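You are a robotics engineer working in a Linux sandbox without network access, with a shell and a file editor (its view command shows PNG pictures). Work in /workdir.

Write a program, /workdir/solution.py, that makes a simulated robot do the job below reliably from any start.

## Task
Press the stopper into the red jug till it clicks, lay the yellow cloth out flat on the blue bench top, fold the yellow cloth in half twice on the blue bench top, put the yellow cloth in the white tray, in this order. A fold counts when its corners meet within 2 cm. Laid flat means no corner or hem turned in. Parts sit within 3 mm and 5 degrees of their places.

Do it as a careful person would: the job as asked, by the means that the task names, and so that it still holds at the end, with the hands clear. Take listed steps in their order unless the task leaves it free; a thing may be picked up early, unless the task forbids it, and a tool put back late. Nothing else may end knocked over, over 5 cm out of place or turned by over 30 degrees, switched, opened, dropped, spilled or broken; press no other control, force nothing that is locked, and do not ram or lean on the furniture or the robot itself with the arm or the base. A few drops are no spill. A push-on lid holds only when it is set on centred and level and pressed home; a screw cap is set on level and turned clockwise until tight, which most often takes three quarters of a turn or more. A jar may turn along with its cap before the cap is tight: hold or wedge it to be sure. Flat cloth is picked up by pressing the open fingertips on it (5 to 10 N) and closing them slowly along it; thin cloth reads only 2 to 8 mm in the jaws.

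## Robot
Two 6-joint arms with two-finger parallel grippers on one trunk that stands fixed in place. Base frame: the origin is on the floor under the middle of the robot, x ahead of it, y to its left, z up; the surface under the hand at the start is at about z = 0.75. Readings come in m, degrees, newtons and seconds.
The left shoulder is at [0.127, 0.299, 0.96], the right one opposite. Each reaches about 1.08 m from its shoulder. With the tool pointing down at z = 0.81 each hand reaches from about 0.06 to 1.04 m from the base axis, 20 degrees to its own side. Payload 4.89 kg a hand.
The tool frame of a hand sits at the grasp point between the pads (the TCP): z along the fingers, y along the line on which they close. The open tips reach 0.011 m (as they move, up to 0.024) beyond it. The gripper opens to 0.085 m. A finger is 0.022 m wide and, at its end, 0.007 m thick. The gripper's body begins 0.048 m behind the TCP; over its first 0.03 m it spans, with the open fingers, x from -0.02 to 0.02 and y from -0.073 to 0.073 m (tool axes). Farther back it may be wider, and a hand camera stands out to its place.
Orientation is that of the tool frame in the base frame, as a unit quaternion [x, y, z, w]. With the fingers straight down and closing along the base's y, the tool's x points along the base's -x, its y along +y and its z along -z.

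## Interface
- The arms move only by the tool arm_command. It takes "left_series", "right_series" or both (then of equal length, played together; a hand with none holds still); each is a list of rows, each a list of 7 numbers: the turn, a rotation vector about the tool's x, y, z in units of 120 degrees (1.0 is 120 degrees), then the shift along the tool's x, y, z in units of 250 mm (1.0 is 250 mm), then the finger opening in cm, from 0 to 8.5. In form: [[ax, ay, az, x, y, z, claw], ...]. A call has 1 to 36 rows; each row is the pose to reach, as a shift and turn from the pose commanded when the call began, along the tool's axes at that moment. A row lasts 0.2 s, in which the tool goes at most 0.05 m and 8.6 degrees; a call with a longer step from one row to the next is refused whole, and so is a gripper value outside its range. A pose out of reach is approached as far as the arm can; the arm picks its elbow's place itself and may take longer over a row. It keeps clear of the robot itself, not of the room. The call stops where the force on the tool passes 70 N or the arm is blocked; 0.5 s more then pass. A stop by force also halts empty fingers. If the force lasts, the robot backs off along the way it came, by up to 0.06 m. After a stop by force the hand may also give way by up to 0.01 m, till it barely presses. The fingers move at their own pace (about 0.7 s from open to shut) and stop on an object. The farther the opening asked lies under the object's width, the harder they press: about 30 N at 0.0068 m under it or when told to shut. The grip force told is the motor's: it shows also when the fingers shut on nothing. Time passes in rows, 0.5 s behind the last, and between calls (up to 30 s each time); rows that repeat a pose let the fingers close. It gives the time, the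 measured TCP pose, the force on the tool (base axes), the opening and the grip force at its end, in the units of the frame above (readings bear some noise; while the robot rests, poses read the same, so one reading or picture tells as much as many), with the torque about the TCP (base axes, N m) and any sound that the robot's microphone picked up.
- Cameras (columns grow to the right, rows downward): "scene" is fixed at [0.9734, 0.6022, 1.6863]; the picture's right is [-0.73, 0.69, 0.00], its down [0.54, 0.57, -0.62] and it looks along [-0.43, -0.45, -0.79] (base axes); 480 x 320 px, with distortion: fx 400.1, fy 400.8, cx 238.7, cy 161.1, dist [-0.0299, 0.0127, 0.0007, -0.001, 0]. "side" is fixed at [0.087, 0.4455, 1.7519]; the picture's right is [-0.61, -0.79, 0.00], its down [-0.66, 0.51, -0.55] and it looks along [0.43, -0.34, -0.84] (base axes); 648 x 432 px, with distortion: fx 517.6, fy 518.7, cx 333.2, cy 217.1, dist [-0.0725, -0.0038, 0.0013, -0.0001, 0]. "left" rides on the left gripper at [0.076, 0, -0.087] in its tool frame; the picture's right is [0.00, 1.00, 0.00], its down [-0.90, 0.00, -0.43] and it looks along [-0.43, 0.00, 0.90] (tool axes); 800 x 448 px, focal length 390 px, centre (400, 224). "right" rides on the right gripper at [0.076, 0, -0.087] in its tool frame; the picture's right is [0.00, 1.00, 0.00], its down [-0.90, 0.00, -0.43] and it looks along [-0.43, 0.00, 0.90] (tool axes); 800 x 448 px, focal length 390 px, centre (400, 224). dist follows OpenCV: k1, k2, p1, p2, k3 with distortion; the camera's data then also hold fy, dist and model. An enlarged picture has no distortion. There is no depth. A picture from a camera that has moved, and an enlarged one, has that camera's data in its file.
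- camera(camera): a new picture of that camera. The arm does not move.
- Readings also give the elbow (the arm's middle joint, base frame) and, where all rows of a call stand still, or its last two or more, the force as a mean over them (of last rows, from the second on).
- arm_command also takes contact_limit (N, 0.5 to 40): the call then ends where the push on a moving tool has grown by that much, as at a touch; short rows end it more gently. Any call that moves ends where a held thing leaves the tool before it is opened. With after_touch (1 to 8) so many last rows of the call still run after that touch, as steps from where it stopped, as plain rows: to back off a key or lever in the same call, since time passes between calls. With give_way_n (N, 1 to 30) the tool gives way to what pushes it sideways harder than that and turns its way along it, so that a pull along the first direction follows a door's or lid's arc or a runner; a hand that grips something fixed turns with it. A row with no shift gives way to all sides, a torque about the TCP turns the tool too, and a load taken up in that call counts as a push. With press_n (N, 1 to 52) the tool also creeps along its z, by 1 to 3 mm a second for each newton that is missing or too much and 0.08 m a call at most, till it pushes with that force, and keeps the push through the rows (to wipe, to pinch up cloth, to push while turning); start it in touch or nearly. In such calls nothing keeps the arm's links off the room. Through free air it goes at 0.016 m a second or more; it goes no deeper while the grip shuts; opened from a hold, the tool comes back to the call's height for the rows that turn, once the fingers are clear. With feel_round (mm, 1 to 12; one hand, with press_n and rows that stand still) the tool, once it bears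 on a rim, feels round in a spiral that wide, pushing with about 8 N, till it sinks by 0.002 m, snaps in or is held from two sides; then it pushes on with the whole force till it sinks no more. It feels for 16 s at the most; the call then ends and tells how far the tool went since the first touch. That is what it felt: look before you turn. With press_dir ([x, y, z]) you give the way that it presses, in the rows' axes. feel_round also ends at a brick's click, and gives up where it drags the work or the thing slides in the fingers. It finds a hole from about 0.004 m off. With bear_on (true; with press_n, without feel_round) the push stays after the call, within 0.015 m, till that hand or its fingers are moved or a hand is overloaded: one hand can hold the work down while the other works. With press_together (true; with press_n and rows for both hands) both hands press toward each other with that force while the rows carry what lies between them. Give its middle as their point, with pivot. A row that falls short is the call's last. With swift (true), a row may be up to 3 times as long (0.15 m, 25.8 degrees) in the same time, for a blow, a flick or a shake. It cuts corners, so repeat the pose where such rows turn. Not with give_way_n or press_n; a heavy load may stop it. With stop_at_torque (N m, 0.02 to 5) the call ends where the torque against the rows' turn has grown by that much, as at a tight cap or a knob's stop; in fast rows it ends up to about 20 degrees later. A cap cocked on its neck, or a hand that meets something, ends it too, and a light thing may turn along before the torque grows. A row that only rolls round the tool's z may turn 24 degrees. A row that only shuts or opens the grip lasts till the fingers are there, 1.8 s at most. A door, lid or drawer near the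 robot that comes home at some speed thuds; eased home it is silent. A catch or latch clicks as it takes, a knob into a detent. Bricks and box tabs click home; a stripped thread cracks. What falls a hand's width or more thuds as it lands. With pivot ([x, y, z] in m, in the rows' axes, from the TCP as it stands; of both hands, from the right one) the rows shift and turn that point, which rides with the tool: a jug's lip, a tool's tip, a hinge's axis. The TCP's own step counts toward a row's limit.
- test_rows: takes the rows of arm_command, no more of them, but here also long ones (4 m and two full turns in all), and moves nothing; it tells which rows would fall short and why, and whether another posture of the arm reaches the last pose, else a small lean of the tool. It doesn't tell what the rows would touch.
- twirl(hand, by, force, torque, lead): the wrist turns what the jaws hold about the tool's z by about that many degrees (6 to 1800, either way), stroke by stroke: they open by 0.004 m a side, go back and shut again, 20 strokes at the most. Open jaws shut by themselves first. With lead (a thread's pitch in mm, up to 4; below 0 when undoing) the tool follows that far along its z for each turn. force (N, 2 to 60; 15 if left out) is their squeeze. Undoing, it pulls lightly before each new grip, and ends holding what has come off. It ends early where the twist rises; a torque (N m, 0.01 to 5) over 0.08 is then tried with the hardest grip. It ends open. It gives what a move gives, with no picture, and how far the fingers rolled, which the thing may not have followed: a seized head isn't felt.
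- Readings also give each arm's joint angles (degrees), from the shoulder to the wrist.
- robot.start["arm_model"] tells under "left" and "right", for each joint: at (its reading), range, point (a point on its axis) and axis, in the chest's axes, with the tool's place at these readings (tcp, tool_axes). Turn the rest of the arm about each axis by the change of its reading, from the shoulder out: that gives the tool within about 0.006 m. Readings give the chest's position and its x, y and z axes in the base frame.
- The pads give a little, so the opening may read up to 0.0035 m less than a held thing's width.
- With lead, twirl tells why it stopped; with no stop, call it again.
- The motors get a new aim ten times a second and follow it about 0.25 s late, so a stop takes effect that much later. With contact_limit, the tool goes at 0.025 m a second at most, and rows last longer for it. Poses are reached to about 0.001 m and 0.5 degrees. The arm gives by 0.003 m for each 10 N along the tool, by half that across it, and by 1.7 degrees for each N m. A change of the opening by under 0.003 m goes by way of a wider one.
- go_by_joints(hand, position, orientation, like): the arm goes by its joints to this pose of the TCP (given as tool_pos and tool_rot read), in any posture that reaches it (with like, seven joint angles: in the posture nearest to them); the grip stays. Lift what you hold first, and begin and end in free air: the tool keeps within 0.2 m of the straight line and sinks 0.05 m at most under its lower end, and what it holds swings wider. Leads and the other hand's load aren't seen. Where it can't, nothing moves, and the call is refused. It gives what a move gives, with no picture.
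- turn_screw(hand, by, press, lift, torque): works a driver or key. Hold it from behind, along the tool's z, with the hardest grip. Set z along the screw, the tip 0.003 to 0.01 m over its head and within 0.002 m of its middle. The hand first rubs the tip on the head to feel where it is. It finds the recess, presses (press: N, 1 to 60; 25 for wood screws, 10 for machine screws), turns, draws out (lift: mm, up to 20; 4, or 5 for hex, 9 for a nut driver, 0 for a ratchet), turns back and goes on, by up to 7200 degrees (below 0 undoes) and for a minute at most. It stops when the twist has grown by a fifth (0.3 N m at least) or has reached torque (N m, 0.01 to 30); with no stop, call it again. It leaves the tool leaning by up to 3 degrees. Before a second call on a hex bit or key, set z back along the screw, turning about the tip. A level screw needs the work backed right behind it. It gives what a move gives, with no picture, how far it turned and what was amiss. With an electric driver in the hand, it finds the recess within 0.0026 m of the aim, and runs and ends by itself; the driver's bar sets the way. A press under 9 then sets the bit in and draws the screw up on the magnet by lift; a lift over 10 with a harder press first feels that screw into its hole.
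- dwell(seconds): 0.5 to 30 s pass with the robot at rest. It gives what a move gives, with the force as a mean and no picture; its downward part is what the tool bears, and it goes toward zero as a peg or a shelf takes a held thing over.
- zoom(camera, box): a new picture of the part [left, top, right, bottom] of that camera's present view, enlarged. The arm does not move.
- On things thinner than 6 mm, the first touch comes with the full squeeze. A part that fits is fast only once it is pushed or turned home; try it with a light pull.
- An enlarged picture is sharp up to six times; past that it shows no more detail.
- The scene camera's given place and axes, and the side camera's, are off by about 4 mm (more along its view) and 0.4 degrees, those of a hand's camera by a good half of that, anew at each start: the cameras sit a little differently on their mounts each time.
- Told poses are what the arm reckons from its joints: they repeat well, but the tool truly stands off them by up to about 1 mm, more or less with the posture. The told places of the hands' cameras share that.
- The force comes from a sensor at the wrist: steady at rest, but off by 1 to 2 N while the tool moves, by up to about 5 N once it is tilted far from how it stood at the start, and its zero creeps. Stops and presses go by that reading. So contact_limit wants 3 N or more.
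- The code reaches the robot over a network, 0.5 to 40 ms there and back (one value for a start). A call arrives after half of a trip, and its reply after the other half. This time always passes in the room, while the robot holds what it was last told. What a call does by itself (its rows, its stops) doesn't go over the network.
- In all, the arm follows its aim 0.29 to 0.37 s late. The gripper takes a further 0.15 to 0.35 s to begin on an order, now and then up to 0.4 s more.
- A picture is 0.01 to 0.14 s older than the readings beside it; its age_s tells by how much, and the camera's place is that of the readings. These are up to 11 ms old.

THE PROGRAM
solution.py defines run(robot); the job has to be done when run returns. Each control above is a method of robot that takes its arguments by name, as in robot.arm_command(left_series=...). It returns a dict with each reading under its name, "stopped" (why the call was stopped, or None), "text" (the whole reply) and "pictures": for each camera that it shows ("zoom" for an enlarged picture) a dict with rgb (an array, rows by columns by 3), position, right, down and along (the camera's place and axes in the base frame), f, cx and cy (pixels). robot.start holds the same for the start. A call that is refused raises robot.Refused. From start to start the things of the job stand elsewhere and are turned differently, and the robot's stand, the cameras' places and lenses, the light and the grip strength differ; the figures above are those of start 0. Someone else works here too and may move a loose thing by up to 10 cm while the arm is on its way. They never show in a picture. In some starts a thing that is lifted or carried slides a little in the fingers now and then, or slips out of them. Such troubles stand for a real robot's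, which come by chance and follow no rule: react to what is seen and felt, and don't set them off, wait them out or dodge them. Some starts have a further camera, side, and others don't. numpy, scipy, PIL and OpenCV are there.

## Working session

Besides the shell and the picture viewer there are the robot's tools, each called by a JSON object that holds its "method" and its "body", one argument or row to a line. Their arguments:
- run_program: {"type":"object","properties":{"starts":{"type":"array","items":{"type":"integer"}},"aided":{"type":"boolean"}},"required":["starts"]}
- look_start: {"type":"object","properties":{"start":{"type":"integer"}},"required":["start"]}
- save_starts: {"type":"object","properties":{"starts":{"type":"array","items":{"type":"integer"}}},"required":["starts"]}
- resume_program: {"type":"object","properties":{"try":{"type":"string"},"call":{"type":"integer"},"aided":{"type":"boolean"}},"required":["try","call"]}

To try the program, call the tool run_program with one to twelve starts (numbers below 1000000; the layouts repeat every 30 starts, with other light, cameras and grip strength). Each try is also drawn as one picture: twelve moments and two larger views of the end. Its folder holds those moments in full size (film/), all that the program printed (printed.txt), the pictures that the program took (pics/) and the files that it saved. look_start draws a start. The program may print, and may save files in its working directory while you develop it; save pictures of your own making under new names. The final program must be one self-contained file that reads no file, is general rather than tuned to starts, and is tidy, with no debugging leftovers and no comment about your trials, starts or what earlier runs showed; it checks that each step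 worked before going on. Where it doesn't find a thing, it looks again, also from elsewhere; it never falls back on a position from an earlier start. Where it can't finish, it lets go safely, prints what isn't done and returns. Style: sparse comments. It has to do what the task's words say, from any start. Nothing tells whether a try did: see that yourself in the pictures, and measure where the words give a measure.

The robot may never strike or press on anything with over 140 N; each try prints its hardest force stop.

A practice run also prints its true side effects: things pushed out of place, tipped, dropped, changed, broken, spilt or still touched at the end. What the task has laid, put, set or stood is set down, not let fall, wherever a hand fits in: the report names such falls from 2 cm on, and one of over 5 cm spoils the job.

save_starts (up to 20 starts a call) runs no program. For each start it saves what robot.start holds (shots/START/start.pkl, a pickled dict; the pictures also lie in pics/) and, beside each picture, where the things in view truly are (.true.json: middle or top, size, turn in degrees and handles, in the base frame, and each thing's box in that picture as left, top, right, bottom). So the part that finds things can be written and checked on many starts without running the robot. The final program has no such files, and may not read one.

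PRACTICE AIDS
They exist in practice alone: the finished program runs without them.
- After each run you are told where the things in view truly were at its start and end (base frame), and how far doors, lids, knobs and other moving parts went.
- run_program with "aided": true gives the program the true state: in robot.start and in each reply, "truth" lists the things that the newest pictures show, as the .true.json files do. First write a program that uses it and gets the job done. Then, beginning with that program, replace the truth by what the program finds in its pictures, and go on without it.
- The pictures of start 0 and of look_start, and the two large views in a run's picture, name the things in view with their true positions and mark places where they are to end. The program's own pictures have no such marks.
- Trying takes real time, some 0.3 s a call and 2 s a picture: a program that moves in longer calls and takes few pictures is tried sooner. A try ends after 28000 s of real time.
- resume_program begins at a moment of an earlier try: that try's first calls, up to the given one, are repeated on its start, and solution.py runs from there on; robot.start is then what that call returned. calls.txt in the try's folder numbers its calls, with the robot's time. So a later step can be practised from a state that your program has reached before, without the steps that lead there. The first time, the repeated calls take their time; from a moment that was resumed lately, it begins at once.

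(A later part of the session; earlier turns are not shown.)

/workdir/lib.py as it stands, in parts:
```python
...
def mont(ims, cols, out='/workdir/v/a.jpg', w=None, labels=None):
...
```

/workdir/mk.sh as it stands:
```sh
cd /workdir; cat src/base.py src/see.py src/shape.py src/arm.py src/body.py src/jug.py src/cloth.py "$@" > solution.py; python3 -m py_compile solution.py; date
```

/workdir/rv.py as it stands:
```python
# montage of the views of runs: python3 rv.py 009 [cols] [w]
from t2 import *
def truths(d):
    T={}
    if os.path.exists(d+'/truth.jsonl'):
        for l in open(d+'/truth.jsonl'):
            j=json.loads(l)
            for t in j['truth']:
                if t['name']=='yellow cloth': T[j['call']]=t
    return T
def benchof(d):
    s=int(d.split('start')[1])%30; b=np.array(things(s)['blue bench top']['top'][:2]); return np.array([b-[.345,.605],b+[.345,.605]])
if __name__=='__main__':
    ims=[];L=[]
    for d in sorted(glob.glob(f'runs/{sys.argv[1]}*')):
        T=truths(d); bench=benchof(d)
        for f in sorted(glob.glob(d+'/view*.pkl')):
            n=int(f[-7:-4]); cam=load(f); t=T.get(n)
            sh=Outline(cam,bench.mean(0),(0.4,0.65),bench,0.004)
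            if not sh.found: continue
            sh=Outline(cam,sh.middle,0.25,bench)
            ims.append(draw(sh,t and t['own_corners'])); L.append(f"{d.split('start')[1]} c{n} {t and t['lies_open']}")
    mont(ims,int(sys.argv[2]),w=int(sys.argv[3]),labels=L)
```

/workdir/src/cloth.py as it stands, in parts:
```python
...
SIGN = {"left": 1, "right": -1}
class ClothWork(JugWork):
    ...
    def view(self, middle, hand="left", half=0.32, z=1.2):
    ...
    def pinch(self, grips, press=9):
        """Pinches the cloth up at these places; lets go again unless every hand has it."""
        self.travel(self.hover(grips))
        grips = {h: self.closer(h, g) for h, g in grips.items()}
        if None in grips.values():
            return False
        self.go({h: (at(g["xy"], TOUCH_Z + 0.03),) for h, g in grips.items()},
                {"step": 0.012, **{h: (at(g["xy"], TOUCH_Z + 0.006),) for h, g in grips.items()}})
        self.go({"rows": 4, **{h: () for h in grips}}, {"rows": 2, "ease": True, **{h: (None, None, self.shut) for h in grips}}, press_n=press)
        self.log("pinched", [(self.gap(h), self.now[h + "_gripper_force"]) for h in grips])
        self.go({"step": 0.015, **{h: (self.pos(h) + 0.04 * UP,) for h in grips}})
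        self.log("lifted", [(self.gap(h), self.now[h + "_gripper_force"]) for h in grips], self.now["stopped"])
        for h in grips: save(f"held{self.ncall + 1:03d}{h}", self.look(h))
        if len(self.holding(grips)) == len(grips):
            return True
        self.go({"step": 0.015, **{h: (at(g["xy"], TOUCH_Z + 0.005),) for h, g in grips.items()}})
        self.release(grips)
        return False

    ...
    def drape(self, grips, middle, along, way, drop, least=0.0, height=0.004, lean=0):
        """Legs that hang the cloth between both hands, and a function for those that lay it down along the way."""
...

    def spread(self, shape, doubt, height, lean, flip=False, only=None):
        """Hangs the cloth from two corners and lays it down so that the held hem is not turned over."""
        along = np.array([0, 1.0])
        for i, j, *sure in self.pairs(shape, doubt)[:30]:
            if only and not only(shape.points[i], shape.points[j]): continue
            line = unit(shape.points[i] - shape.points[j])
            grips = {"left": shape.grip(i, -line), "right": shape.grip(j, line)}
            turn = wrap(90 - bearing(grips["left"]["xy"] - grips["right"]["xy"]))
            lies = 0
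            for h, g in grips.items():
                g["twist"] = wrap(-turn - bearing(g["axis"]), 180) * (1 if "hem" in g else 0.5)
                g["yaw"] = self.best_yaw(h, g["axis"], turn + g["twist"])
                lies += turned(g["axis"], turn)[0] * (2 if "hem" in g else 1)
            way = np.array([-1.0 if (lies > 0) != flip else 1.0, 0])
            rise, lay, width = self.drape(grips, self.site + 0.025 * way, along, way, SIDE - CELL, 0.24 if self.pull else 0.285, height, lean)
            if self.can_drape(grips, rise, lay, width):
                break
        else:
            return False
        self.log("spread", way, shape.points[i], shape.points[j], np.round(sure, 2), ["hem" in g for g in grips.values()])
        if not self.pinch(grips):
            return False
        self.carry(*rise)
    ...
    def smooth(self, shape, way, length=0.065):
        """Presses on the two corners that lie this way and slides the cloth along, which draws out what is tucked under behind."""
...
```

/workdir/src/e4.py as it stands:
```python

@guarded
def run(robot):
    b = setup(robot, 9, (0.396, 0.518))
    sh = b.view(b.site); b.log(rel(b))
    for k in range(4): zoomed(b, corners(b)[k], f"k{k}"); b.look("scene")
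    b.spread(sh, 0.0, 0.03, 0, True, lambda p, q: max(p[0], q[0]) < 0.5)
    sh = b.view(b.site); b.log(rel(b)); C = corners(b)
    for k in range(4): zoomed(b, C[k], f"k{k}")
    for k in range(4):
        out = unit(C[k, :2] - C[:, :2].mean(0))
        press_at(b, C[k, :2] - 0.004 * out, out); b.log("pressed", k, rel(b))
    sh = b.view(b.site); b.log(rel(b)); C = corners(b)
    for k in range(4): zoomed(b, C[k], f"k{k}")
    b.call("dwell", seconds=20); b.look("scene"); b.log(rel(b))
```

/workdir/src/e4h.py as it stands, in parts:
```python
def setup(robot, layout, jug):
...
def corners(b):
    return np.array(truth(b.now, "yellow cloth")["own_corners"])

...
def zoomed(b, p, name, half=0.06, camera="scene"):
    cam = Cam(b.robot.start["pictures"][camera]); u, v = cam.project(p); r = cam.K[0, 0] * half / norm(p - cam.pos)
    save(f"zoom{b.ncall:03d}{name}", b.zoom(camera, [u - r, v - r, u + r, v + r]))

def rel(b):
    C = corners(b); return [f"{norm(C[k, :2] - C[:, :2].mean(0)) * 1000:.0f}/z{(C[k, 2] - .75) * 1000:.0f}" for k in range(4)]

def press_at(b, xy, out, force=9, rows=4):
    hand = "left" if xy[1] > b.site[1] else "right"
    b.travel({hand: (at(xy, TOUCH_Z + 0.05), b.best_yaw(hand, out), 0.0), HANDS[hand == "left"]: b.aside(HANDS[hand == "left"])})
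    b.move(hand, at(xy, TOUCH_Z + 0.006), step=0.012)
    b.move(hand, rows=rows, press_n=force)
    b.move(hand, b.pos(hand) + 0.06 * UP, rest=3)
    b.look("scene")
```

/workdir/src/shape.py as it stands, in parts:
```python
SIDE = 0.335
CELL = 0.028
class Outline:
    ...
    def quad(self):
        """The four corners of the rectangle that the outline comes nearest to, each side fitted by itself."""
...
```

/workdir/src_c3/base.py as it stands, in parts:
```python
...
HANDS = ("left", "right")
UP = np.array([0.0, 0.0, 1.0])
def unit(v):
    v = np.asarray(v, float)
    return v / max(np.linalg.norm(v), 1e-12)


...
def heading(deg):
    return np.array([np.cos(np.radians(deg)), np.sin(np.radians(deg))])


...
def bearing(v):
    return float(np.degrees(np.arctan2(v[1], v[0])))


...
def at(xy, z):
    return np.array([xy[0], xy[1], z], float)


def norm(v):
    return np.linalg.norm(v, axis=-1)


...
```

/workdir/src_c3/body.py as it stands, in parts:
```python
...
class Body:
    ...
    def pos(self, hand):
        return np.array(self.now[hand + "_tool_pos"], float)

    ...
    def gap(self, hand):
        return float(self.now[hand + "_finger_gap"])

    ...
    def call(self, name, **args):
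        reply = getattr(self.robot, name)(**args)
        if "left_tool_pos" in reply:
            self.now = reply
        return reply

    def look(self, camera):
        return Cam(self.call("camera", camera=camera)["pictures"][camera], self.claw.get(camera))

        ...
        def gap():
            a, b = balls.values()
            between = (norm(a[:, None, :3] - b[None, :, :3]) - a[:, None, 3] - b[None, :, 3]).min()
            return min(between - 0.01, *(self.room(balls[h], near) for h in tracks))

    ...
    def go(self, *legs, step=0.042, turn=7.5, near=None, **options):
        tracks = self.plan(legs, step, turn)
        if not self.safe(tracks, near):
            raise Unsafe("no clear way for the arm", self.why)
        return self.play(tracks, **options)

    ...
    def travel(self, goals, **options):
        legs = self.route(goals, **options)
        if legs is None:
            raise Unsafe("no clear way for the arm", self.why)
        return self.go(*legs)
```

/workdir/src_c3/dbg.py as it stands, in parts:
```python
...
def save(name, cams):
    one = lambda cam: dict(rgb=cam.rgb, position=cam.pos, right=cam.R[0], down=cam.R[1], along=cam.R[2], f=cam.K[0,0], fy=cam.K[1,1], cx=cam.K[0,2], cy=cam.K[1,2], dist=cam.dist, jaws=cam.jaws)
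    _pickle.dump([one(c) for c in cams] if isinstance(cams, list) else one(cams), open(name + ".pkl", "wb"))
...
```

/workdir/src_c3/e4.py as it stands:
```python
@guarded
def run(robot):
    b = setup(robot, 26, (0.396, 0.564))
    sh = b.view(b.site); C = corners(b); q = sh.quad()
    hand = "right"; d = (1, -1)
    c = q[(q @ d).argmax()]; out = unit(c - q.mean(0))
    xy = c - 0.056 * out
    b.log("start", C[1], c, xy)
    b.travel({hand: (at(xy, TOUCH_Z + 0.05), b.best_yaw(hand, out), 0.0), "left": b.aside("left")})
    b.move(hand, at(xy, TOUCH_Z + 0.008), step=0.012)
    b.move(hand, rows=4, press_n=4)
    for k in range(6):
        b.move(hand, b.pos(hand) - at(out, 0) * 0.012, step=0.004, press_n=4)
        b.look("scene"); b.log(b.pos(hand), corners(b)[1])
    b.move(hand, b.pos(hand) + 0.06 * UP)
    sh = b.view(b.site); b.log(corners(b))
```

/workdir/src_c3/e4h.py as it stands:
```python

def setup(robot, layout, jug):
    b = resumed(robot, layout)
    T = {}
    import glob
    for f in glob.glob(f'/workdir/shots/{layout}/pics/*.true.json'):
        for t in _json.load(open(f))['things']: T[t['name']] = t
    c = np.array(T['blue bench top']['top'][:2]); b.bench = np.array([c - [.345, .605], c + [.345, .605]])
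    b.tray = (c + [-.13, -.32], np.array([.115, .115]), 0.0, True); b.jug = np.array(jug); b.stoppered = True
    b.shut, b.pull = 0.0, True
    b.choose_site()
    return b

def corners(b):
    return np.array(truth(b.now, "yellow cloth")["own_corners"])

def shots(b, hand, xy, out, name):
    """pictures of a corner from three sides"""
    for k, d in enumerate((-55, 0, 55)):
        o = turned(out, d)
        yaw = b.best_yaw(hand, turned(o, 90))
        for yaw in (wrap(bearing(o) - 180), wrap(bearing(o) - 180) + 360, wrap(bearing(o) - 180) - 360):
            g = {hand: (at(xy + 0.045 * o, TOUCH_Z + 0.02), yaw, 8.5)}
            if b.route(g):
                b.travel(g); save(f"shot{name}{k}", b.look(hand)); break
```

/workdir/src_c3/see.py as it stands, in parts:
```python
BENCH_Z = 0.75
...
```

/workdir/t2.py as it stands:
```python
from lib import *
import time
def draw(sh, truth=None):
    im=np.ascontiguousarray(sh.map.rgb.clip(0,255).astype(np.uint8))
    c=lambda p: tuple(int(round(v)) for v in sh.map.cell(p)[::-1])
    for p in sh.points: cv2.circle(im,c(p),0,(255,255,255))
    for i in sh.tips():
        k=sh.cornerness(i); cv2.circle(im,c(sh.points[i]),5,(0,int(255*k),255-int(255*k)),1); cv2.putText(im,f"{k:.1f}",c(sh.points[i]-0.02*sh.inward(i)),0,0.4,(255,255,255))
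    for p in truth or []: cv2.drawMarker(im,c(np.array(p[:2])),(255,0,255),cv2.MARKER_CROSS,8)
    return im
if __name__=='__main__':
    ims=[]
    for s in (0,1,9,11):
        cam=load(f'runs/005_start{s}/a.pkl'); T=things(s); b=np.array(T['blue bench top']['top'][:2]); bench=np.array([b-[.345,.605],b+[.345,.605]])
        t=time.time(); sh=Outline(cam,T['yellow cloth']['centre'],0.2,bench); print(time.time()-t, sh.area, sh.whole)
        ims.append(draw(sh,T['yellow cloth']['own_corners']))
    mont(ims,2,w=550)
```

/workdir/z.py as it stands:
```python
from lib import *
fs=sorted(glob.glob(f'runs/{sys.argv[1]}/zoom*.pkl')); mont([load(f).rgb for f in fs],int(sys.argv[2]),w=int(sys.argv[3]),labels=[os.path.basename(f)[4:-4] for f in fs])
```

```bash
cd /workdir && python3 - <<'E'
s=open('src/cloth.py').read()
s=s.replace('''        self.log("pinched", [(self.gap(h), self.now[h + "_gripper_force"]) for h in grips])
''','''        weak = [h for h in grips if self.now[h + "_gripper_force"] < 4 and self.gap(h) < 0.004]
        if weak:
            self.go({h: (None, None, 0.55) for h in weak}, {h: (None, None, 0.0) for h in weak}, press_n=3)
        self.log("pinched", [(self.gap(h), self.now[h + "_gripper_force"]) for h in grips], weak)
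''')
open('src/cloth.py','w').write(s)
s=open('src/e4.py').read()
s=s.replace('''    for k in range(4): zoomed(b, corners(b)[k], f"k{k}"); b.look("scene")
    b.spread(sh, 0.0, 0.03, 0, True, lambda p, q: max(p[0], q[0]) < 0.5)
''','''    for _ in range(3):
        if b.spread(sh, 0.0, 0.03, 0, True, lambda p, q: max(p[0], q[0]) < 0.5): break
        sh = b.view(b.site)
''').replace('''    b.call("dwell", seconds=20); b.look("scene"); b.log(rel(b))\n''','')
open('src/e4.py','w').write(s)
E
sh mk.sh src/dbg.py src/e4h.py src/e4.py
```

```text
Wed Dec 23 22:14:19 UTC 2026
```

{"method": "resume_program", "body": {
  "try": "018_start9",
  "call": 125,
  "aided": true
}}

```text
start 9: the program ran to its end; ended at 335 s after 66 calls; force stops 0; side effects: none; picture: runs/022_start9/film.png
truly, at the start (base frame, m): small red jug middle [0.456, 0.155, 0.842], turned -58.0 degrees; small black stopper middle [0.515, 0.283, 0.77], turned 6.0 degrees; yellow cloth middle [0.713, 0.253, 0.769], its own corners [[0.621, 0.269, 0.775], [0.671, 0.15, 0.77], [0.719, 0.153, 0.751], [0.721, 0.376, 0.751]], 27% lying open; blue bench top top [0.675, -0.02, 0.75], turned -90.0 degrees; tray top [0.545, -0.34, 0.754], turned -90.0 degrees; white tray middle [0.545, -0.34, 0.766], turned -90.0 degrees
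truly, at the end (base frame, m): small red jug middle [0.39, 0.528, 0.842], turned -58.0 degrees; small black stopper middle [0.396, 0.518, 0.931], turned 4.0 degrees; yellow cloth middle [0.654, 0.134, 0.76], its own corners [[0.555, 0.224, 0.751], [0.505, 0.104, 0.768], [0.588, 0.129, 0.751], [0.815, 0.178, 0.756]], 36% lying open; blue bench top top [0.675, -0.02, 0.75], turned -90.0 degrees; tray top [0.545, -0.34, 0.754], turned -90.0 degrees; white tray middle [0.545, -0.34, 0.766], turned -90.0 degrees
```

```bash
cd /workdir && grep -v "^      c" runs/022_start9/log.txt | grep -v -E "closer|view" | cut -c1-150; python3 z.py 022_start9 4 400
```

```text
[245.2 4s c4] ['236/z1', '178/z3', '236/z10', '214/z1']
[245.2 4s c4] spread [1. 0.] [0.4243 0.1592] [ 0.4302 -0.1745] [0.57 0.66] [True, True]
[260.7 30s c10] pinched [(0.0, 22.6), (0.002, 11.6)] ['left']
[261.9 33s c11] lifted [(0.0, 21.8), (0.002, 11.7)] None
[271.8 45s c20] spread [1. 0.] [0.4079 0.1485] [ 0.434  -0.1746] [0.47 0.06] [True, False]
[284.7 68s c25] pinched [(0.002, 15.2), (0.0013, 12.1)] []
[286.0 71s c26] lifted [(0.002, 14.4), (0.0013, 11.3)] None
[288.7 80s c29] stopped stopped in row 11 (right hand): the held thing left the tool; the commanded pose is now the measured one
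[294.3 96s c32] laid [(0.002, 15.4), (0.0, 0.6)]
[300.9 102s c36] ['88/z1', '125/z20', '42/z1', '202/z6']
[308.9 113s c45] pressed 0 ['88/z1', '125/z20', '43/z1', '202/z6']
[317.9 122s c50] pressed 1 ['88/z1', '127/z16', '42/z1', '202/z6']
[324.3 131s c55] pressed 2 ['89/z1', '123/z18', '41/z1', '200/z7']
[331.4 139s c60] pressed 3 ['89/z1', '124/z18', '41/z1', '200/z6']
[335.2 142s c62] ['89/z1', '124/z18', '41/z1', '200/z6']
```

View /workdir/v/a.jpg

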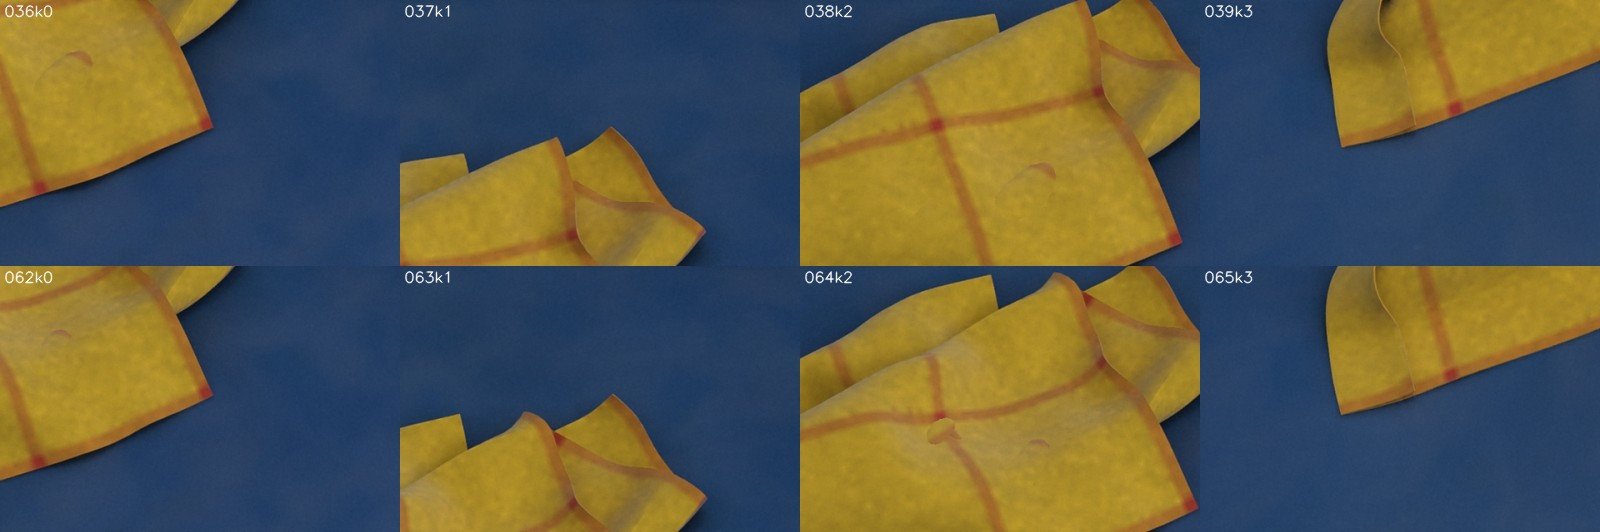

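```bash
cd /workdir && python3 - <<'E'
s=open('src/cloth.py').read()
s=s.replace("def spread(self, shape, doubt, height, lean, flip=False, only=None):","def spread(self, shape, doubt, height, lean, flip=False, only=None, over=None):")
s=s.replace('''            rise, lay, width = self.drape(grips, self.site + 0.025 * way,''','''            middle = self.site + 0.025 * way
            if over:
                way = np.array([-1.0, 0]); middle = np.array([self.bench[0, 0] - over + (SIDE - CELL) / 2 - 0.01, self.site[1]])
            rise, lay, width = self.drape(grips, middle,''')
open('src/cloth.py','w').write(s)
E
cat > src/e4.py <<'E'

@guarded
def run(robot):
    b = setup(robot, 9, (0.396, 0.518))
    sh = b.view(b.site); b.log(rel(b)); C = corners(b)
    for k in (2,):
        out = unit(C[k, :2] - C[:, :2].mean(0))
        press_at(b, C[k, :2] - 0.003 * out, out); b.log("pressed", k, rel(b))
        press_at(b, C[k, :2] - 0.003 * out, out, 9, 36); b.log("pressed", k, rel(b))
    sh = b.view(b.site)
    for _ in range(3):
        if b.spread(sh, 0.0, 0.01, 0, True, lambda p, q: min(p[0], q[0]) > 0.68 and norm(p - q) > 0.27, 0.055): break
        sh = b.view(b.site)
    sh = b.view(b.site); b.log(corners(b)); save("zoom%03d" % b.ncall, b.look("scene"))
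    b.smooth(sh, np.array([1.0, 0]), 0.16)
    sh = b.view(b.site); b.log(rel(b)); C = corners(b); save("zoom%03d" % b.ncall, b.look("scene"))
    for k in range(4): zoomed(b, C[k], f"k{k}")
    for k in range(4):
        out = unit(C[k, :2] - C[:, :2].mean(0))
        if C[k, 2] > 0.755: press_at(b, C[k, :2] - 0.004 * out, out); b.log("pressed", k, rel(b))
E
sh mk.sh src/dbg.py src/e4h.py src/e4.py
```

```text
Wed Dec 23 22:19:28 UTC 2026
```

{"method": "resume_program", "body": {
  "try": "018_start9",
  "call": 125,
  "aided": true
}}

```text
start 9: the program ran to its end; ended at 305 s after 39 calls; force stops 0; side effects: pc cloth on the floor; picture: runs/023_start9/film.png
truly, at the start (base frame, m): small red jug middle [0.456, 0.155, 0.842], turned -58.0 degrees; small black stopper middle [0.515, 0.283, 0.77], turned 6.0 degrees; yellow cloth middle [0.713, 0.253, 0.769], its own corners [[0.621, 0.269, 0.775], [0.671, 0.15, 0.77], [0.719, 0.153, 0.751], [0.721, 0.376, 0.751]], 27% lying open; blue bench top top [0.675, -0.02, 0.75], turned -90.0 degrees; tray top [0.545, -0.34, 0.754], turned -90.0 degrees; white tray middle [0.545, -0.34, 0.766], turned -90.0 degrees
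truly, at the end (base frame, m): small red jug middle [0.39, 0.528, 0.842], turned -58.0 degrees; small black stopper middle [0.396, 0.518, 0.931], turned 4.0 degrees; yellow cloth middle [0.356, -0.092, 0.007], its own corners [[0.257, 0.113, 0.001], [0.276, -0.138, 0.021], [0.374, -0.298, 0.005], [0.505, -0.017, 0.001]], 57% lying open; blue bench top top [0.675, -0.02, 0.75], turned -90.0 degrees; tray top [0.545, -0.34, 0.754], turned -90.0 degrees; white tray middle [0.545, -0.34, 0.766], turned -90.0 degrees
EXC
```

```bash
cd /workdir && grep -v "^      c" runs/023_start9/log.txt | grep -v -E "closer|view" | cut -c1-150; python3 z.py 023_start9 3 500
```

```text
[245.2 4s c4] ['236/z1', '178/z3', '236/z10', '214/z1']
[253.6 13s c9] pressed 2 ['236/z1', '178/z3', '236/z7', '214/z1']
[265.9 33s c14] pressed 2 ['236/z1', '178/z3', '236/z6', '214/z1']
[271.3 38s c18] spread [-1.  0.] [0.7526 0.1712] [ 0.7097 -0.159 ] [0.84 0.  ] [True, False]
[284.3 59s c23] pinched [(0.002, 12.5), (0.0076, 29.2)] []
[285.6 63s c24] lifted [(0.002, 13.2), (0.0071, 28.7)] None
[289.8 74s c28] taut stopped in row 3 (left hand): the force on the tool changed by as much as was asked; the commanded pose now lies on the row's lin
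[294.3 86s c30] laid [(0.002, 12.9), (0.0071, 27.3)]
[304.8 101s c38] [[ 0.257  0.113  0.001]
 [ 0.276 -0.138  0.021]
 [ 0.374 -0.298  0.005]
 [ 0.505 -0.017  0.001]]
Traceback (most recent call last):
  File "solution.py", line 1104, in run
    try: f(robot)
         ~^^^^^^^
  File "solution.py", line 1173, in run
    b.smooth(sh, np.array([1.0, 0]), 0.16)
    ~~~~~~~~^^^^^^^^^^^^^^^^^^^^^^^^^^^^^^
  File "solution.py", line 970, in smooth
    q = shape.quad()
  File "solution.py", line 332, in quad
    box = cv2.boxPoints(cv2.minAreaRect(self.points.astype(np.float32))).astype(float)
                                        ^^^^^^^^^^^
AttributeError: 'Outline' object has no attribute 'points'
```

View /workdir/v/a.jpg

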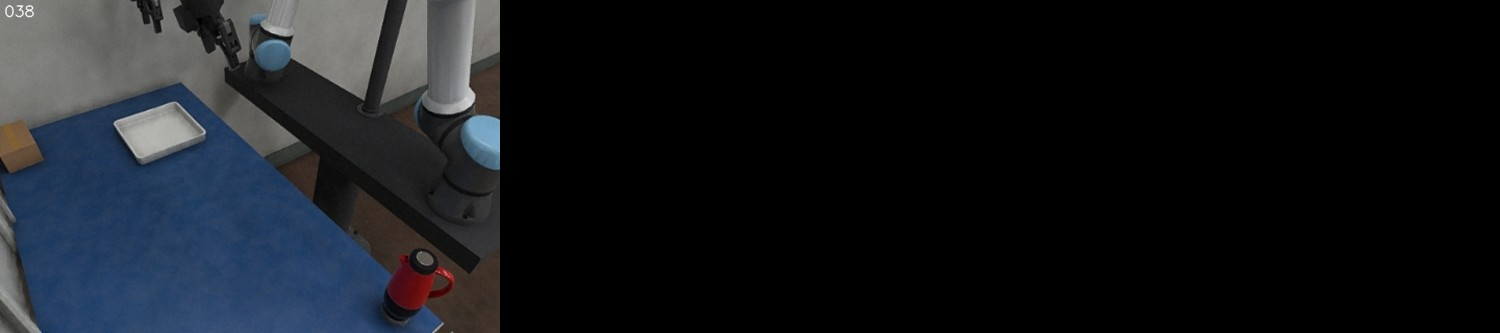

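```bash
cd /workdir; sed -n '/c29 /,/c33 /p' runs/023_start9/log.txt | cut -c1-240; ls runs/023_start9/film; python3 - <<'E'
import cv2,glob,numpy as np
fs=sorted(glob.glob('/workdir/runs/023_start9/film/*'))[-6:]
ims=[cv2.resize(cv2.imread(f),(500,333)) for f in fs]
cv2.imwrite('/workdir/v/a.jpg',np.vstack([np.hstack(ims[:3]),np.hstack(ims[3:])]))
E
```

```text
      c29 camera {'camera': 'scene'}
      c30 t294.3 {} l:19 p[0.2752 0.1707 0.786 ] a[-90.  -0.   0.] f[ 0.4  0.1 -1.2] g0.002 12.9 r:19 p[ 0.2747 -0.1189  0.7867] a[63. -0. -0.] f[-0.2  0.4  0.3] g0.0071 27.3 
[294.3 86s c30] laid [(0.002, 12.9), (0.0071, 27.3)]
      c31 t295.7 {} l:1 p[0.2753 0.1707 0.786 ] a[-90.  -0.   0.] f[ 0.3  0.2 -0.5] g0.04 0.0 r:1 p[ 0.2747 -0.1189  0.7867] a[63. -0. -0.] f[-0.3  0.2  0. ] g0.04 0.0 
      c32 t297.2 {} l:4 p[0.275  0.1706 0.8455] a[-90.  -0.  -0.] f[ 0.3  0.4 -0.9] g0.04 0.1 r:4 p[ 0.2745 -0.1191  0.8464] a[63. -0.  0.] f[-0.2 -0.1  0.1] g0.04 0.2 
      c33 t301.1 {} l:16 p[0.537  0.0448 1.1995] a[ 0. -0.  0.] f[ 0.4  0.3 -1.3] g0.0853 0.0 r:16 p[ 0.4596 -0.4756  1.0601] a[-0.  0.  0.] f[-0.5  0.   0.5] g0.0853 0.0 
00_242s.png
01_254s.png
02_254s.png
03_266s.png
04_266s.png
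05_284s.png
06_284s.png
07_290s.png
08_290s.png
09_305s.png
10_305s.png
11_305s.png
```

View /workdir/v/a.jpg

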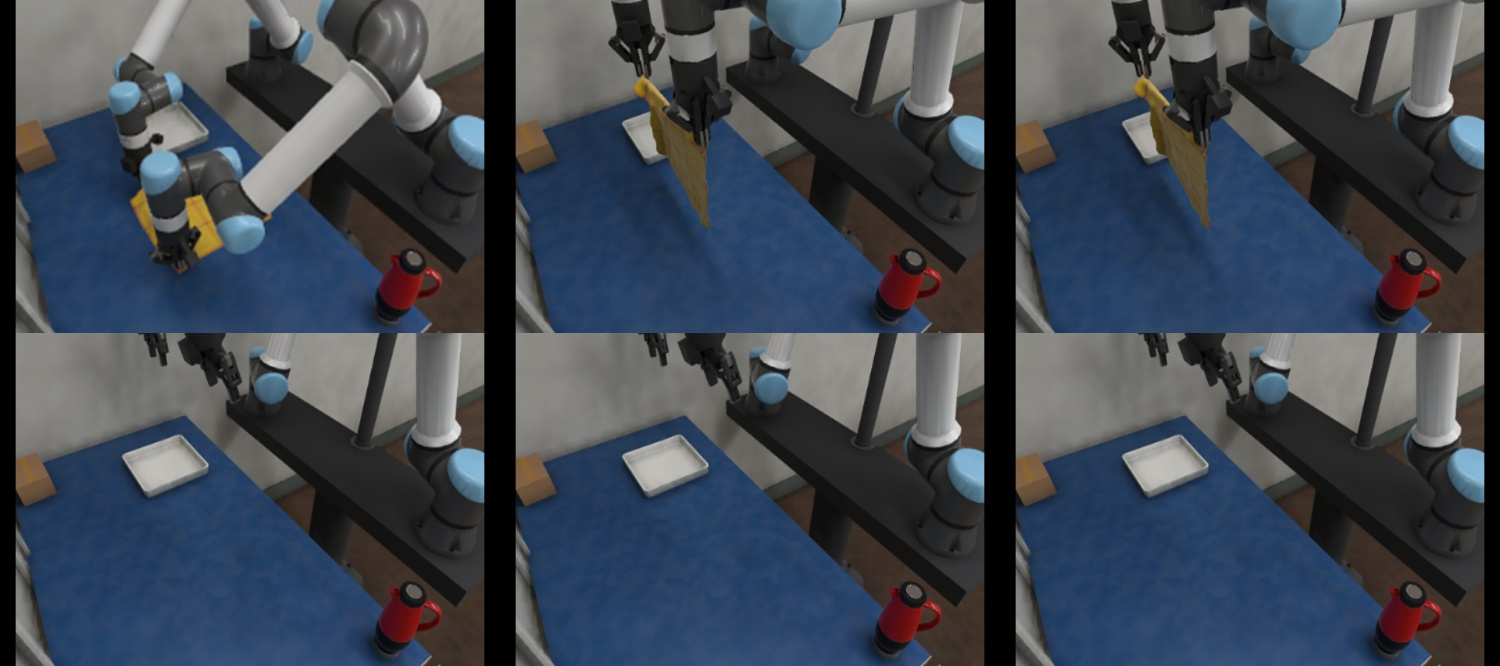

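```bash
cd /workdir && cat >> src/e4h.py <<'E'

def slide(b, middle, line, radius, path, jaws=6.0, press=4, snap=None):
    z = BENCH_Z + 0.025 - 0.011 * (jaws / 8.5) ** 2
    def pose(c, a, dz):
        return {h: (at(c + s * radius * heading(a), z + dz), a - 90 + 90 * s * (abs(a - 90) < 200), jaws) for h, s in SIGN.items()}
    b.travel(pose(middle, line, 0.05))
    b.go(pose(middle, line, 0.006), step=0.012)
    b.go({"rows": 4, **{h: () for h in HANDS}}, press_n=press)
    c0, a0 = middle, line
    for c, a in path:
        dz = np.mean([b.pos(h)[2] for h in HANDS]) - z
        n = int(np.ceil(max(abs(a - a0) / 4, norm(c - c0) / 0.012, 1)))
        b.go(*[pose(c0 + (c - c0) * t, a0 + (a - a0) * t, dz) for t in np.arange(1, n + 1) / n], press_n=press)
        c0, a0 = c, a
        save("zoom%03d" % b.ncall, b.look("scene")); b.log(corners(b).ravel())
    b.go({h: (b.pos(h) + 0.05 * UP,) for h in HANDS}, step=0.02)
E
sed -i 's/a - 90 + 90 \* s \* (abs(a - 90) < 200), jaws/a - 90 - 90 * s, jaws/' src/e4h.py
cat > src/e4.py <<'E'

@guarded
def run(robot):
    b = setup(robot, 9, (0.396, 0.518))
    sh = b.view(b.site); b.log(rel(b)); q = sh.quad(); c = q.mean(0)
    a = bearing(q[(q @ (-1, 1)).argmax()] - c)
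    slide(b, c, a, 0.15, [(c, 90), (c, 45)])
    sh = b.view(b.site); b.log(rel(b)); q = sh.quad(); c = q.mean(0); save("zoom%03d" % b.ncall, b.look("scene"))
    a = bearing(q[(q @ (-1, 1)).argmax()] - c)
    e = np.array([b.bench[0, 0] + 0.237 - 0.085, c[1]])
    slide(b, c, a, 0.15, [(c, 90), (e, 90), (e + [0.13, 0], 90)])
    sh = b.view(b.site); b.log(rel(b)); save("zoom%03d" % b.ncall, b.look("scene"))
E
sh mk.sh src/dbg.py src/e4h.py src/e4.py
```

```text
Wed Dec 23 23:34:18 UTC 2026
```

{"method": "resume_program", "body": {
  "try": "018_start9",
  "call": 125,
  "aided": true
}}

```text
start 9: the program ran to its end; ended at 291 s after 32 calls; force stops 0; side effects: none; picture: runs/024_start9/film.png
truly, at the start (base frame, m): small red jug middle [0.456, 0.155, 0.842], turned -58.0 degrees; small black stopper middle [0.515, 0.283, 0.77], turned 6.0 degrees; yellow cloth middle [0.713, 0.253, 0.769], its own corners [[0.621, 0.269, 0.775], [0.671, 0.15, 0.77], [0.719, 0.153, 0.751], [0.721, 0.376, 0.751]], 27% lying open; blue bench top top [0.675, -0.02, 0.75], turned -90.0 degrees; tray top [0.545, -0.34, 0.754], turned -90.0 degrees; white tray middle [0.545, -0.34, 0.766], turned -90.0 degrees
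truly, at the end (base frame, m): small red jug middle [0.39, 0.528, 0.842], turned -58.0 degrees; small black stopper middle [0.396, 0.518, 0.931], turned 4.0 degrees; yellow cloth middle [0.608, 0.002, 0.752], its own corners [[0.614, -0.224, 0.751], [0.425, 0.0, 0.751], [0.605, 0.235, 0.758], [0.835, 0.008, 0.751]], 97% lying open; blue bench top top [0.675, -0.02, 0.75], turned -90.0 degrees; tray top [0.545, -0.34, 0.754], turned -90.0 degrees; white tray middle [0.545, -0.34, 0.766], turned -90.0 degrees
```

```bash
cd /workdir; grep -v "^      c" runs/024_start9/log.txt | grep -v -E "closer|view" | cut -c1-250; python3 z.py 024_start9 4 480
```

```text
[245.2 6s c4] ['236/z1', '178/z3', '236/z10', '214/z1']
[256.2 25s c9] [ 0.828  0.019  0.751  0.6   -0.16   0.753  0.361 -0.011  0.761  0.584  0.232  0.751]
[259.3 34s c11] [ 0.771 -0.154  0.751  0.484 -0.117  0.751  0.423  0.158  0.761  0.752  0.168  0.751]
[267.3 42s c16] ['234/z1', '180/z3', '235/z11', '212/z1']
[278.4 56s c22] [ 0.617 -0.225  0.751  0.436 -0.006  0.753  0.591  0.235  0.761  0.826  0.013  0.751]
[281.1 61s c24] [ 0.5   -0.225  0.751  0.327 -0.005  0.754  0.48   0.235  0.76   0.716  0.006  0.751]
[284.0 68s c26] [ 0.614 -0.224  0.751  0.425  0.     0.751  0.606  0.234  0.762  0.835  0.008  0.751]
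[291.0 74s c31] ['229/z1', '195/z1', '231/z8', '215/z1']
```

View /workdir/v/a.jpg

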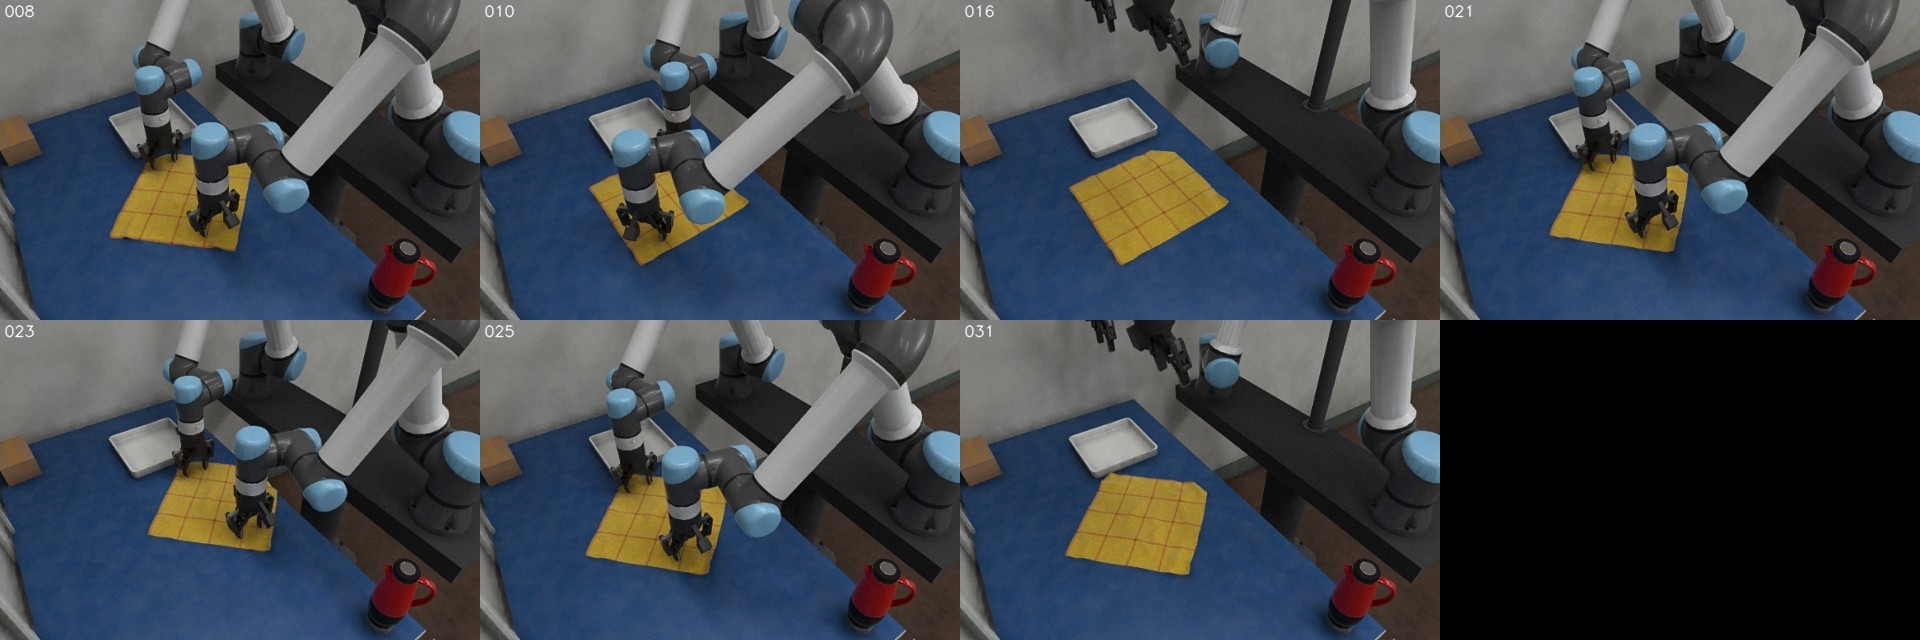

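```bash
cd /workdir && cat > src/e4.py <<'E'

@guarded
def run(robot):
    b = setup(robot, 9, (0.396, 0.518))
    sh = b.view(b.site); b.log(rel(b)); q = sh.quad(); c = q.mean(0)
    a = bearing(q[(q @ (-1, 1)).argmax()] - c)
    slide(b, c, a, 0.15, [(c + [0, 0.04], 45)])
    sh = b.view(b.site); b.log(rel(b)); q = sh.quad(); c = q.mean(0)
    a = bearing(q[(q @ (-1, 1)).argmax()] - c)
    e = np.array([b.bench[0, 0] + 0.237 - 0.11, c[1]])
    slide(b, c, a, 0.15, [(c, 90), (e, 90), (e + [0.03, 0], 90), (e + [0.06, 0], 90), (e + [0.09, 0], 90), (e + [0.15, 0], 90)])
    sh = b.view(b.site); b.log(rel(b)); save("zoom%03d" % b.ncall, b.look("scene"))
    C = corners(b); zoomed(b, C[1], "k1"); zoomed(b, C[2], "k2")
E
sh mk.sh src/dbg.py src/e4h.py src/e4.py
```

```text
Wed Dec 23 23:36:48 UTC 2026
```

{"method": "resume_program", "body": {
  "try": "018_start9",
  "call": 125,
  "aided": true
}}

```text
start 9: the program ran to its end; ended at 293 s after 37 calls; force stops 0; side effects: none; picture: runs/025_start9/film.png
truly, at the start (base frame, m): small red jug middle [0.456, 0.155, 0.842], turned -58.0 degrees; small black stopper middle [0.515, 0.283, 0.77], turned 6.0 degrees; yellow cloth middle [0.713, 0.253, 0.769], its own corners [[0.621, 0.269, 0.775], [0.671, 0.15, 0.77], [0.719, 0.153, 0.751], [0.721, 0.376, 0.751]], 27% lying open; blue bench top top [0.675, -0.02, 0.75], turned -90.0 degrees; tray top [0.545, -0.34, 0.754], turned -90.0 degrees; white tray middle [0.545, -0.34, 0.766], turned -90.0 degrees
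truly, at the end (base frame, m): small red jug middle [0.39, 0.528, 0.842], turned -58.0 degrees; small black stopper middle [0.396, 0.518, 0.931], turned 4.0 degrees; yellow cloth middle [0.603, 0.04, 0.751], its own corners [[0.611, -0.194, 0.751], [0.374, 0.037, 0.751], [0.602, 0.274, 0.759], [0.831, 0.044, 0.751]], 99% lying open; blue bench top top [0.675, -0.02, 0.75], turned -90.0 degrees; tray top [0.545, -0.34, 0.754], turned -90.0 degrees; white tray middle [0.545, -0.34, 0.766], turned -90.0 degrees
```

```bash
cd /workdir && grep -v "^      c" runs/025_start9/log.txt | grep -v -E "closer|view" | cut -c1-250; rm runs/025_start9/zoom0[012]*.pkl; python3 z.py 025_start9 3 480
```

```text
[245.1 3s c4] ['236/z1', '178/z3', '236/z10', '214/z1']
[258.4 18s c9] [ 0.771 -0.115  0.751  0.484 -0.077  0.751  0.421  0.196  0.761  0.75   0.21   0.751]
[266.5 24s c14] ['235/z1', '179/z3', '233/z11', '212/z1']
[277.6 35s c19] [ 0.601 -0.193  0.751  0.434  0.035  0.753  0.589  0.274  0.761  0.823  0.047  0.751]
[280.6 40s c21] [ 0.464 -0.193  0.751  0.339  0.033  0.677  0.455  0.275  0.76   0.69   0.044  0.751]
[281.9 42s c23] [ 0.491 -0.193  0.751  0.34   0.037  0.699  0.482  0.274  0.761  0.71   0.044  0.751]
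[283.2 44s c25] [ 0.52  -0.195  0.751  0.326  0.036  0.716  0.512  0.274  0.762  0.741  0.043  0.751]
[284.5 47s c27] [ 0.55  -0.194  0.751  0.315  0.038  0.749  0.543  0.274  0.762  0.772  0.043  0.751]
[286.4 50s c29] [ 0.61  -0.194  0.751  0.374  0.037  0.751  0.602  0.273  0.761  0.831  0.044  0.751]
[293.1 55s c34] ['234/z1', '231/z1', '234/z9', '227/z1']
```

View /workdir/v/a.jpg

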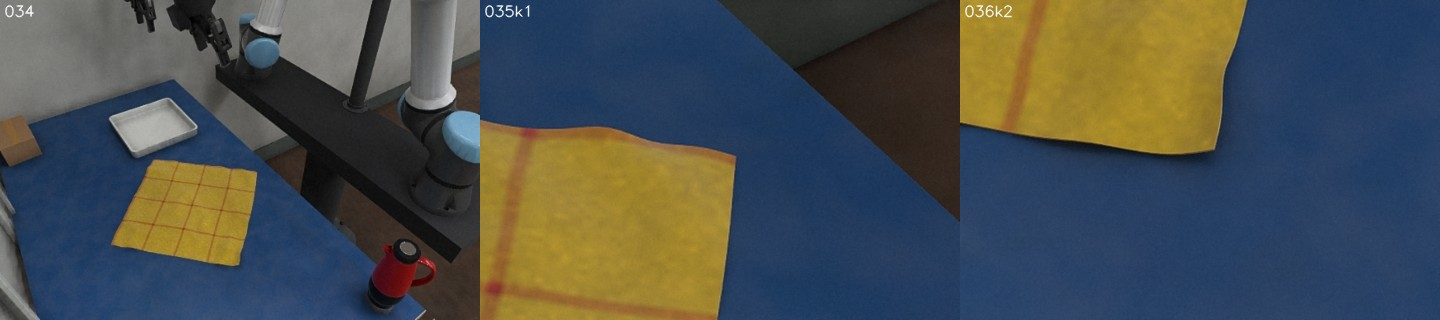

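```bash
cd /workdir && sed -n '/\] fold False/,$p' runs/018_start11/log.txt | grep -v "^      c" | cut -c1-220; python3 - <<'E'
from rv import *
d='runs/018_start11'; T=truths(d)
for n in sorted(T):
    if n>=117: print(n, np.array(T[n]['own_corners']).ravel())
fs=sorted(glob.glob(d+'/pics/*.png')); fs=[f for f in fs if int(os.path.basename(f)[:3])>=0][-9:]
print(fs)
mont([cv2.imread(f)[:,:,::-1] for f in fs],3,w=560,labels=[os.path.basename(f) for f in fs])
E
```

```text
[244.5 455s c117] fold False 25 [-0.4226  0.9063] {'left': array([0.6965, 0.179 ]), 'right': array([ 0.7233, -0.1449])} (0.016, 0.016) 9 4.0
[257.8 472s c122] pinched [(0.0019, 15.0), (0.0024, 8.2)]
[259.1 475s c123] lifted [(0.0019, 14.7), (0.0024, 7.9)] None
[275.0 504s c132] view 0.4885542437068388 (True, array([0.6665, 0.0272]))
[275.0 504s c132] fold True 90 [-1.  0.] {'left': array([0.6289, 0.1008]), 'right': array([ 0.706 , -0.0463])} (0.016, 0.016) 9 5.5
[288.9 532s c137] pinched [(0.0036, 15.2), (0.0029, 7.9)]
[290.2 537s c138] lifted [(0.0036, 14.8), (0.0024, 5.5)] None
[304.0 574s c147] view 0.27924259300512355 (True, array([0.6677, 0.0319]))
117 [ 0.858  0.196  0.755  0.535  0.166  0.755  0.557 -0.15   0.751  0.882 -0.131  0.751]
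118 [ 0.858  0.196  0.755  0.535  0.166  0.755  0.557 -0.15   0.751  0.882 -0.131  0.751]
119 [ 0.858  0.196  0.755  0.535  0.166  0.755  0.557 -0.15   0.751  0.882 -0.131  0.751]
120 [ 0.858  0.196  0.755  0.535  0.166  0.755  0.557 -0.15   0.751  0.882 -0.131  0.751]
121 [ 0.858  0.196  0.755  0.535  0.166  0.755  0.557 -0.15   0.751  0.882 -0.131  0.751]
122 [ 0.843  0.199  0.754  0.553  0.17   0.755  0.577 -0.157  0.751  0.867 -0.136  0.751]
123 [ 0.832  0.199  0.755  0.556  0.168  0.755  0.584 -0.153  0.751  0.859 -0.135  0.751]
124 [ 0.832  0.199  0.755  0.556  0.168  0.755  0.584 -0.153  0.751  0.859 -0.135  0.751]
125 [ 0.832  0.199  0.755  0.556  0.168  0.755  0.584 -0.153  0.751  0.859 -0.135  0.751]
126 [ 0.902 -0.052  0.807  0.882 -0.034  0.804  0.602 -0.179  0.805  0.601 -0.196  0.81 ]
127 [ 0.902 -0.052  0.807  0.881 -0.031  0.804  0.602 -0.181  0.805  0.601 -0.196  0.81 ]
128 [ 0.851  0.032  0.755  0.842  0.027  0.751  0.564 -0.095  0.766  0.548 -0.107  0.771]
129 [ 0.851  0.032  0.756  0.842  0.027  0.751  0.564 -0.095  0.766  0.548 -0.107  0.771]
130 [ 0.851  0.031  0.756  0.842  0.027  0.751  0.564 -0.095  0.766  0.548 -0.107  0.771]
131 [ 0.851  0.031  0.756  0.842  0.027  0.751  0.564 -0.095  0.766  0.548 -0.107  0.771]
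132 [ 0.851  0.031  0.756  0.842  0.027  0.751  0.564 -0.095  0.766  0.548 -0.107  0.771]
133 [ 0.851  0.031  0.756  0.842  0.027  0.751  0.564 -0.095  0.766  0.548 -0.107  0.771]
134 [ 0.851  0.031  0.756  0.842  0.027  0.751  0.564 -0.095  0.766  0.548 -0.107  0.771]
135 [ 0.851  0.031  0.756  0.842  0.027  0.751  0.564 -0.095  0.766  0.548 -0.107  0.771]
136 [ 0.851  0.031  0.756  0.842  0.027  0.751  0.564 -0.095  0.766  0.548 -0.107  0.771]
137 [ 0.82  -0.01   0.752  0.827  0.01   0.751  0.576 -0.093  0.765  0.575 -0.099  0.771]
138 [ 0.818 -0.009  0.754  0.825  0.013  0.751  0.572 -0.094  0.764  0.575 -0.098  0.768]
139 [ 0.818 -0.009  0.754  0.825  0.013  0.751  0.572 -0.094  0.764  0.575 -0.098  0.768]
140 [ 0.818 -0.009  0.754  0.825  0.013  0.751  0.572 -0.094  0.764  0.575 -0.098  0.768]
141 [ 0.823 -0.069  0.821  0.835 -0.002  0.768  0.795 -0.002  0.775  0.821 -0.038  0.797]
142 [ 0.823 -0.069  0.821  0.831 -0.001  0.768  0.792 -0.001  0.775  0.817 -0.038  0.796]
143 [ 0.717 -0.072  0.751  0.773  0.001  0.751  0.737  0.018  0.751  0.714 -0.05   0.751]
144 [ 0.719 -0.073  0.751  0.775  0.     0.751  0.738  0.017  0.751  0.715 -0.05   0.751]
145 [ 0.719 -0.073  0.751  0.775  0.     0.751  0.738  0.017  0.751  0.715 -0.05   0.751]
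146 [ 0.719 -0.073  0.751  0.775  0.     0.751  0.738  0.017  0.751  0.715 -0.05   0.751]
147 [ 0.719 -0.073  0.751  0.775  0.     0.751  0.738  0.017  0.751  0.715 -0.05   0.751]
['runs/018_start11/pics/154_right.png', 'runs/018_start11/pics/156_scene.png', 'runs/018_start11/pics/161_left.png', 'runs/018_start11/pics/164_left.png', 'runs/018_start11/pics/165_right.png', 'runs/018_start11/pics/169_left.png', 'runs/018_start11/pics/170_right.png', 'runs/018_start11/pics/172_scene.png', 'runs/018_start11/pics/177_left.png']
```

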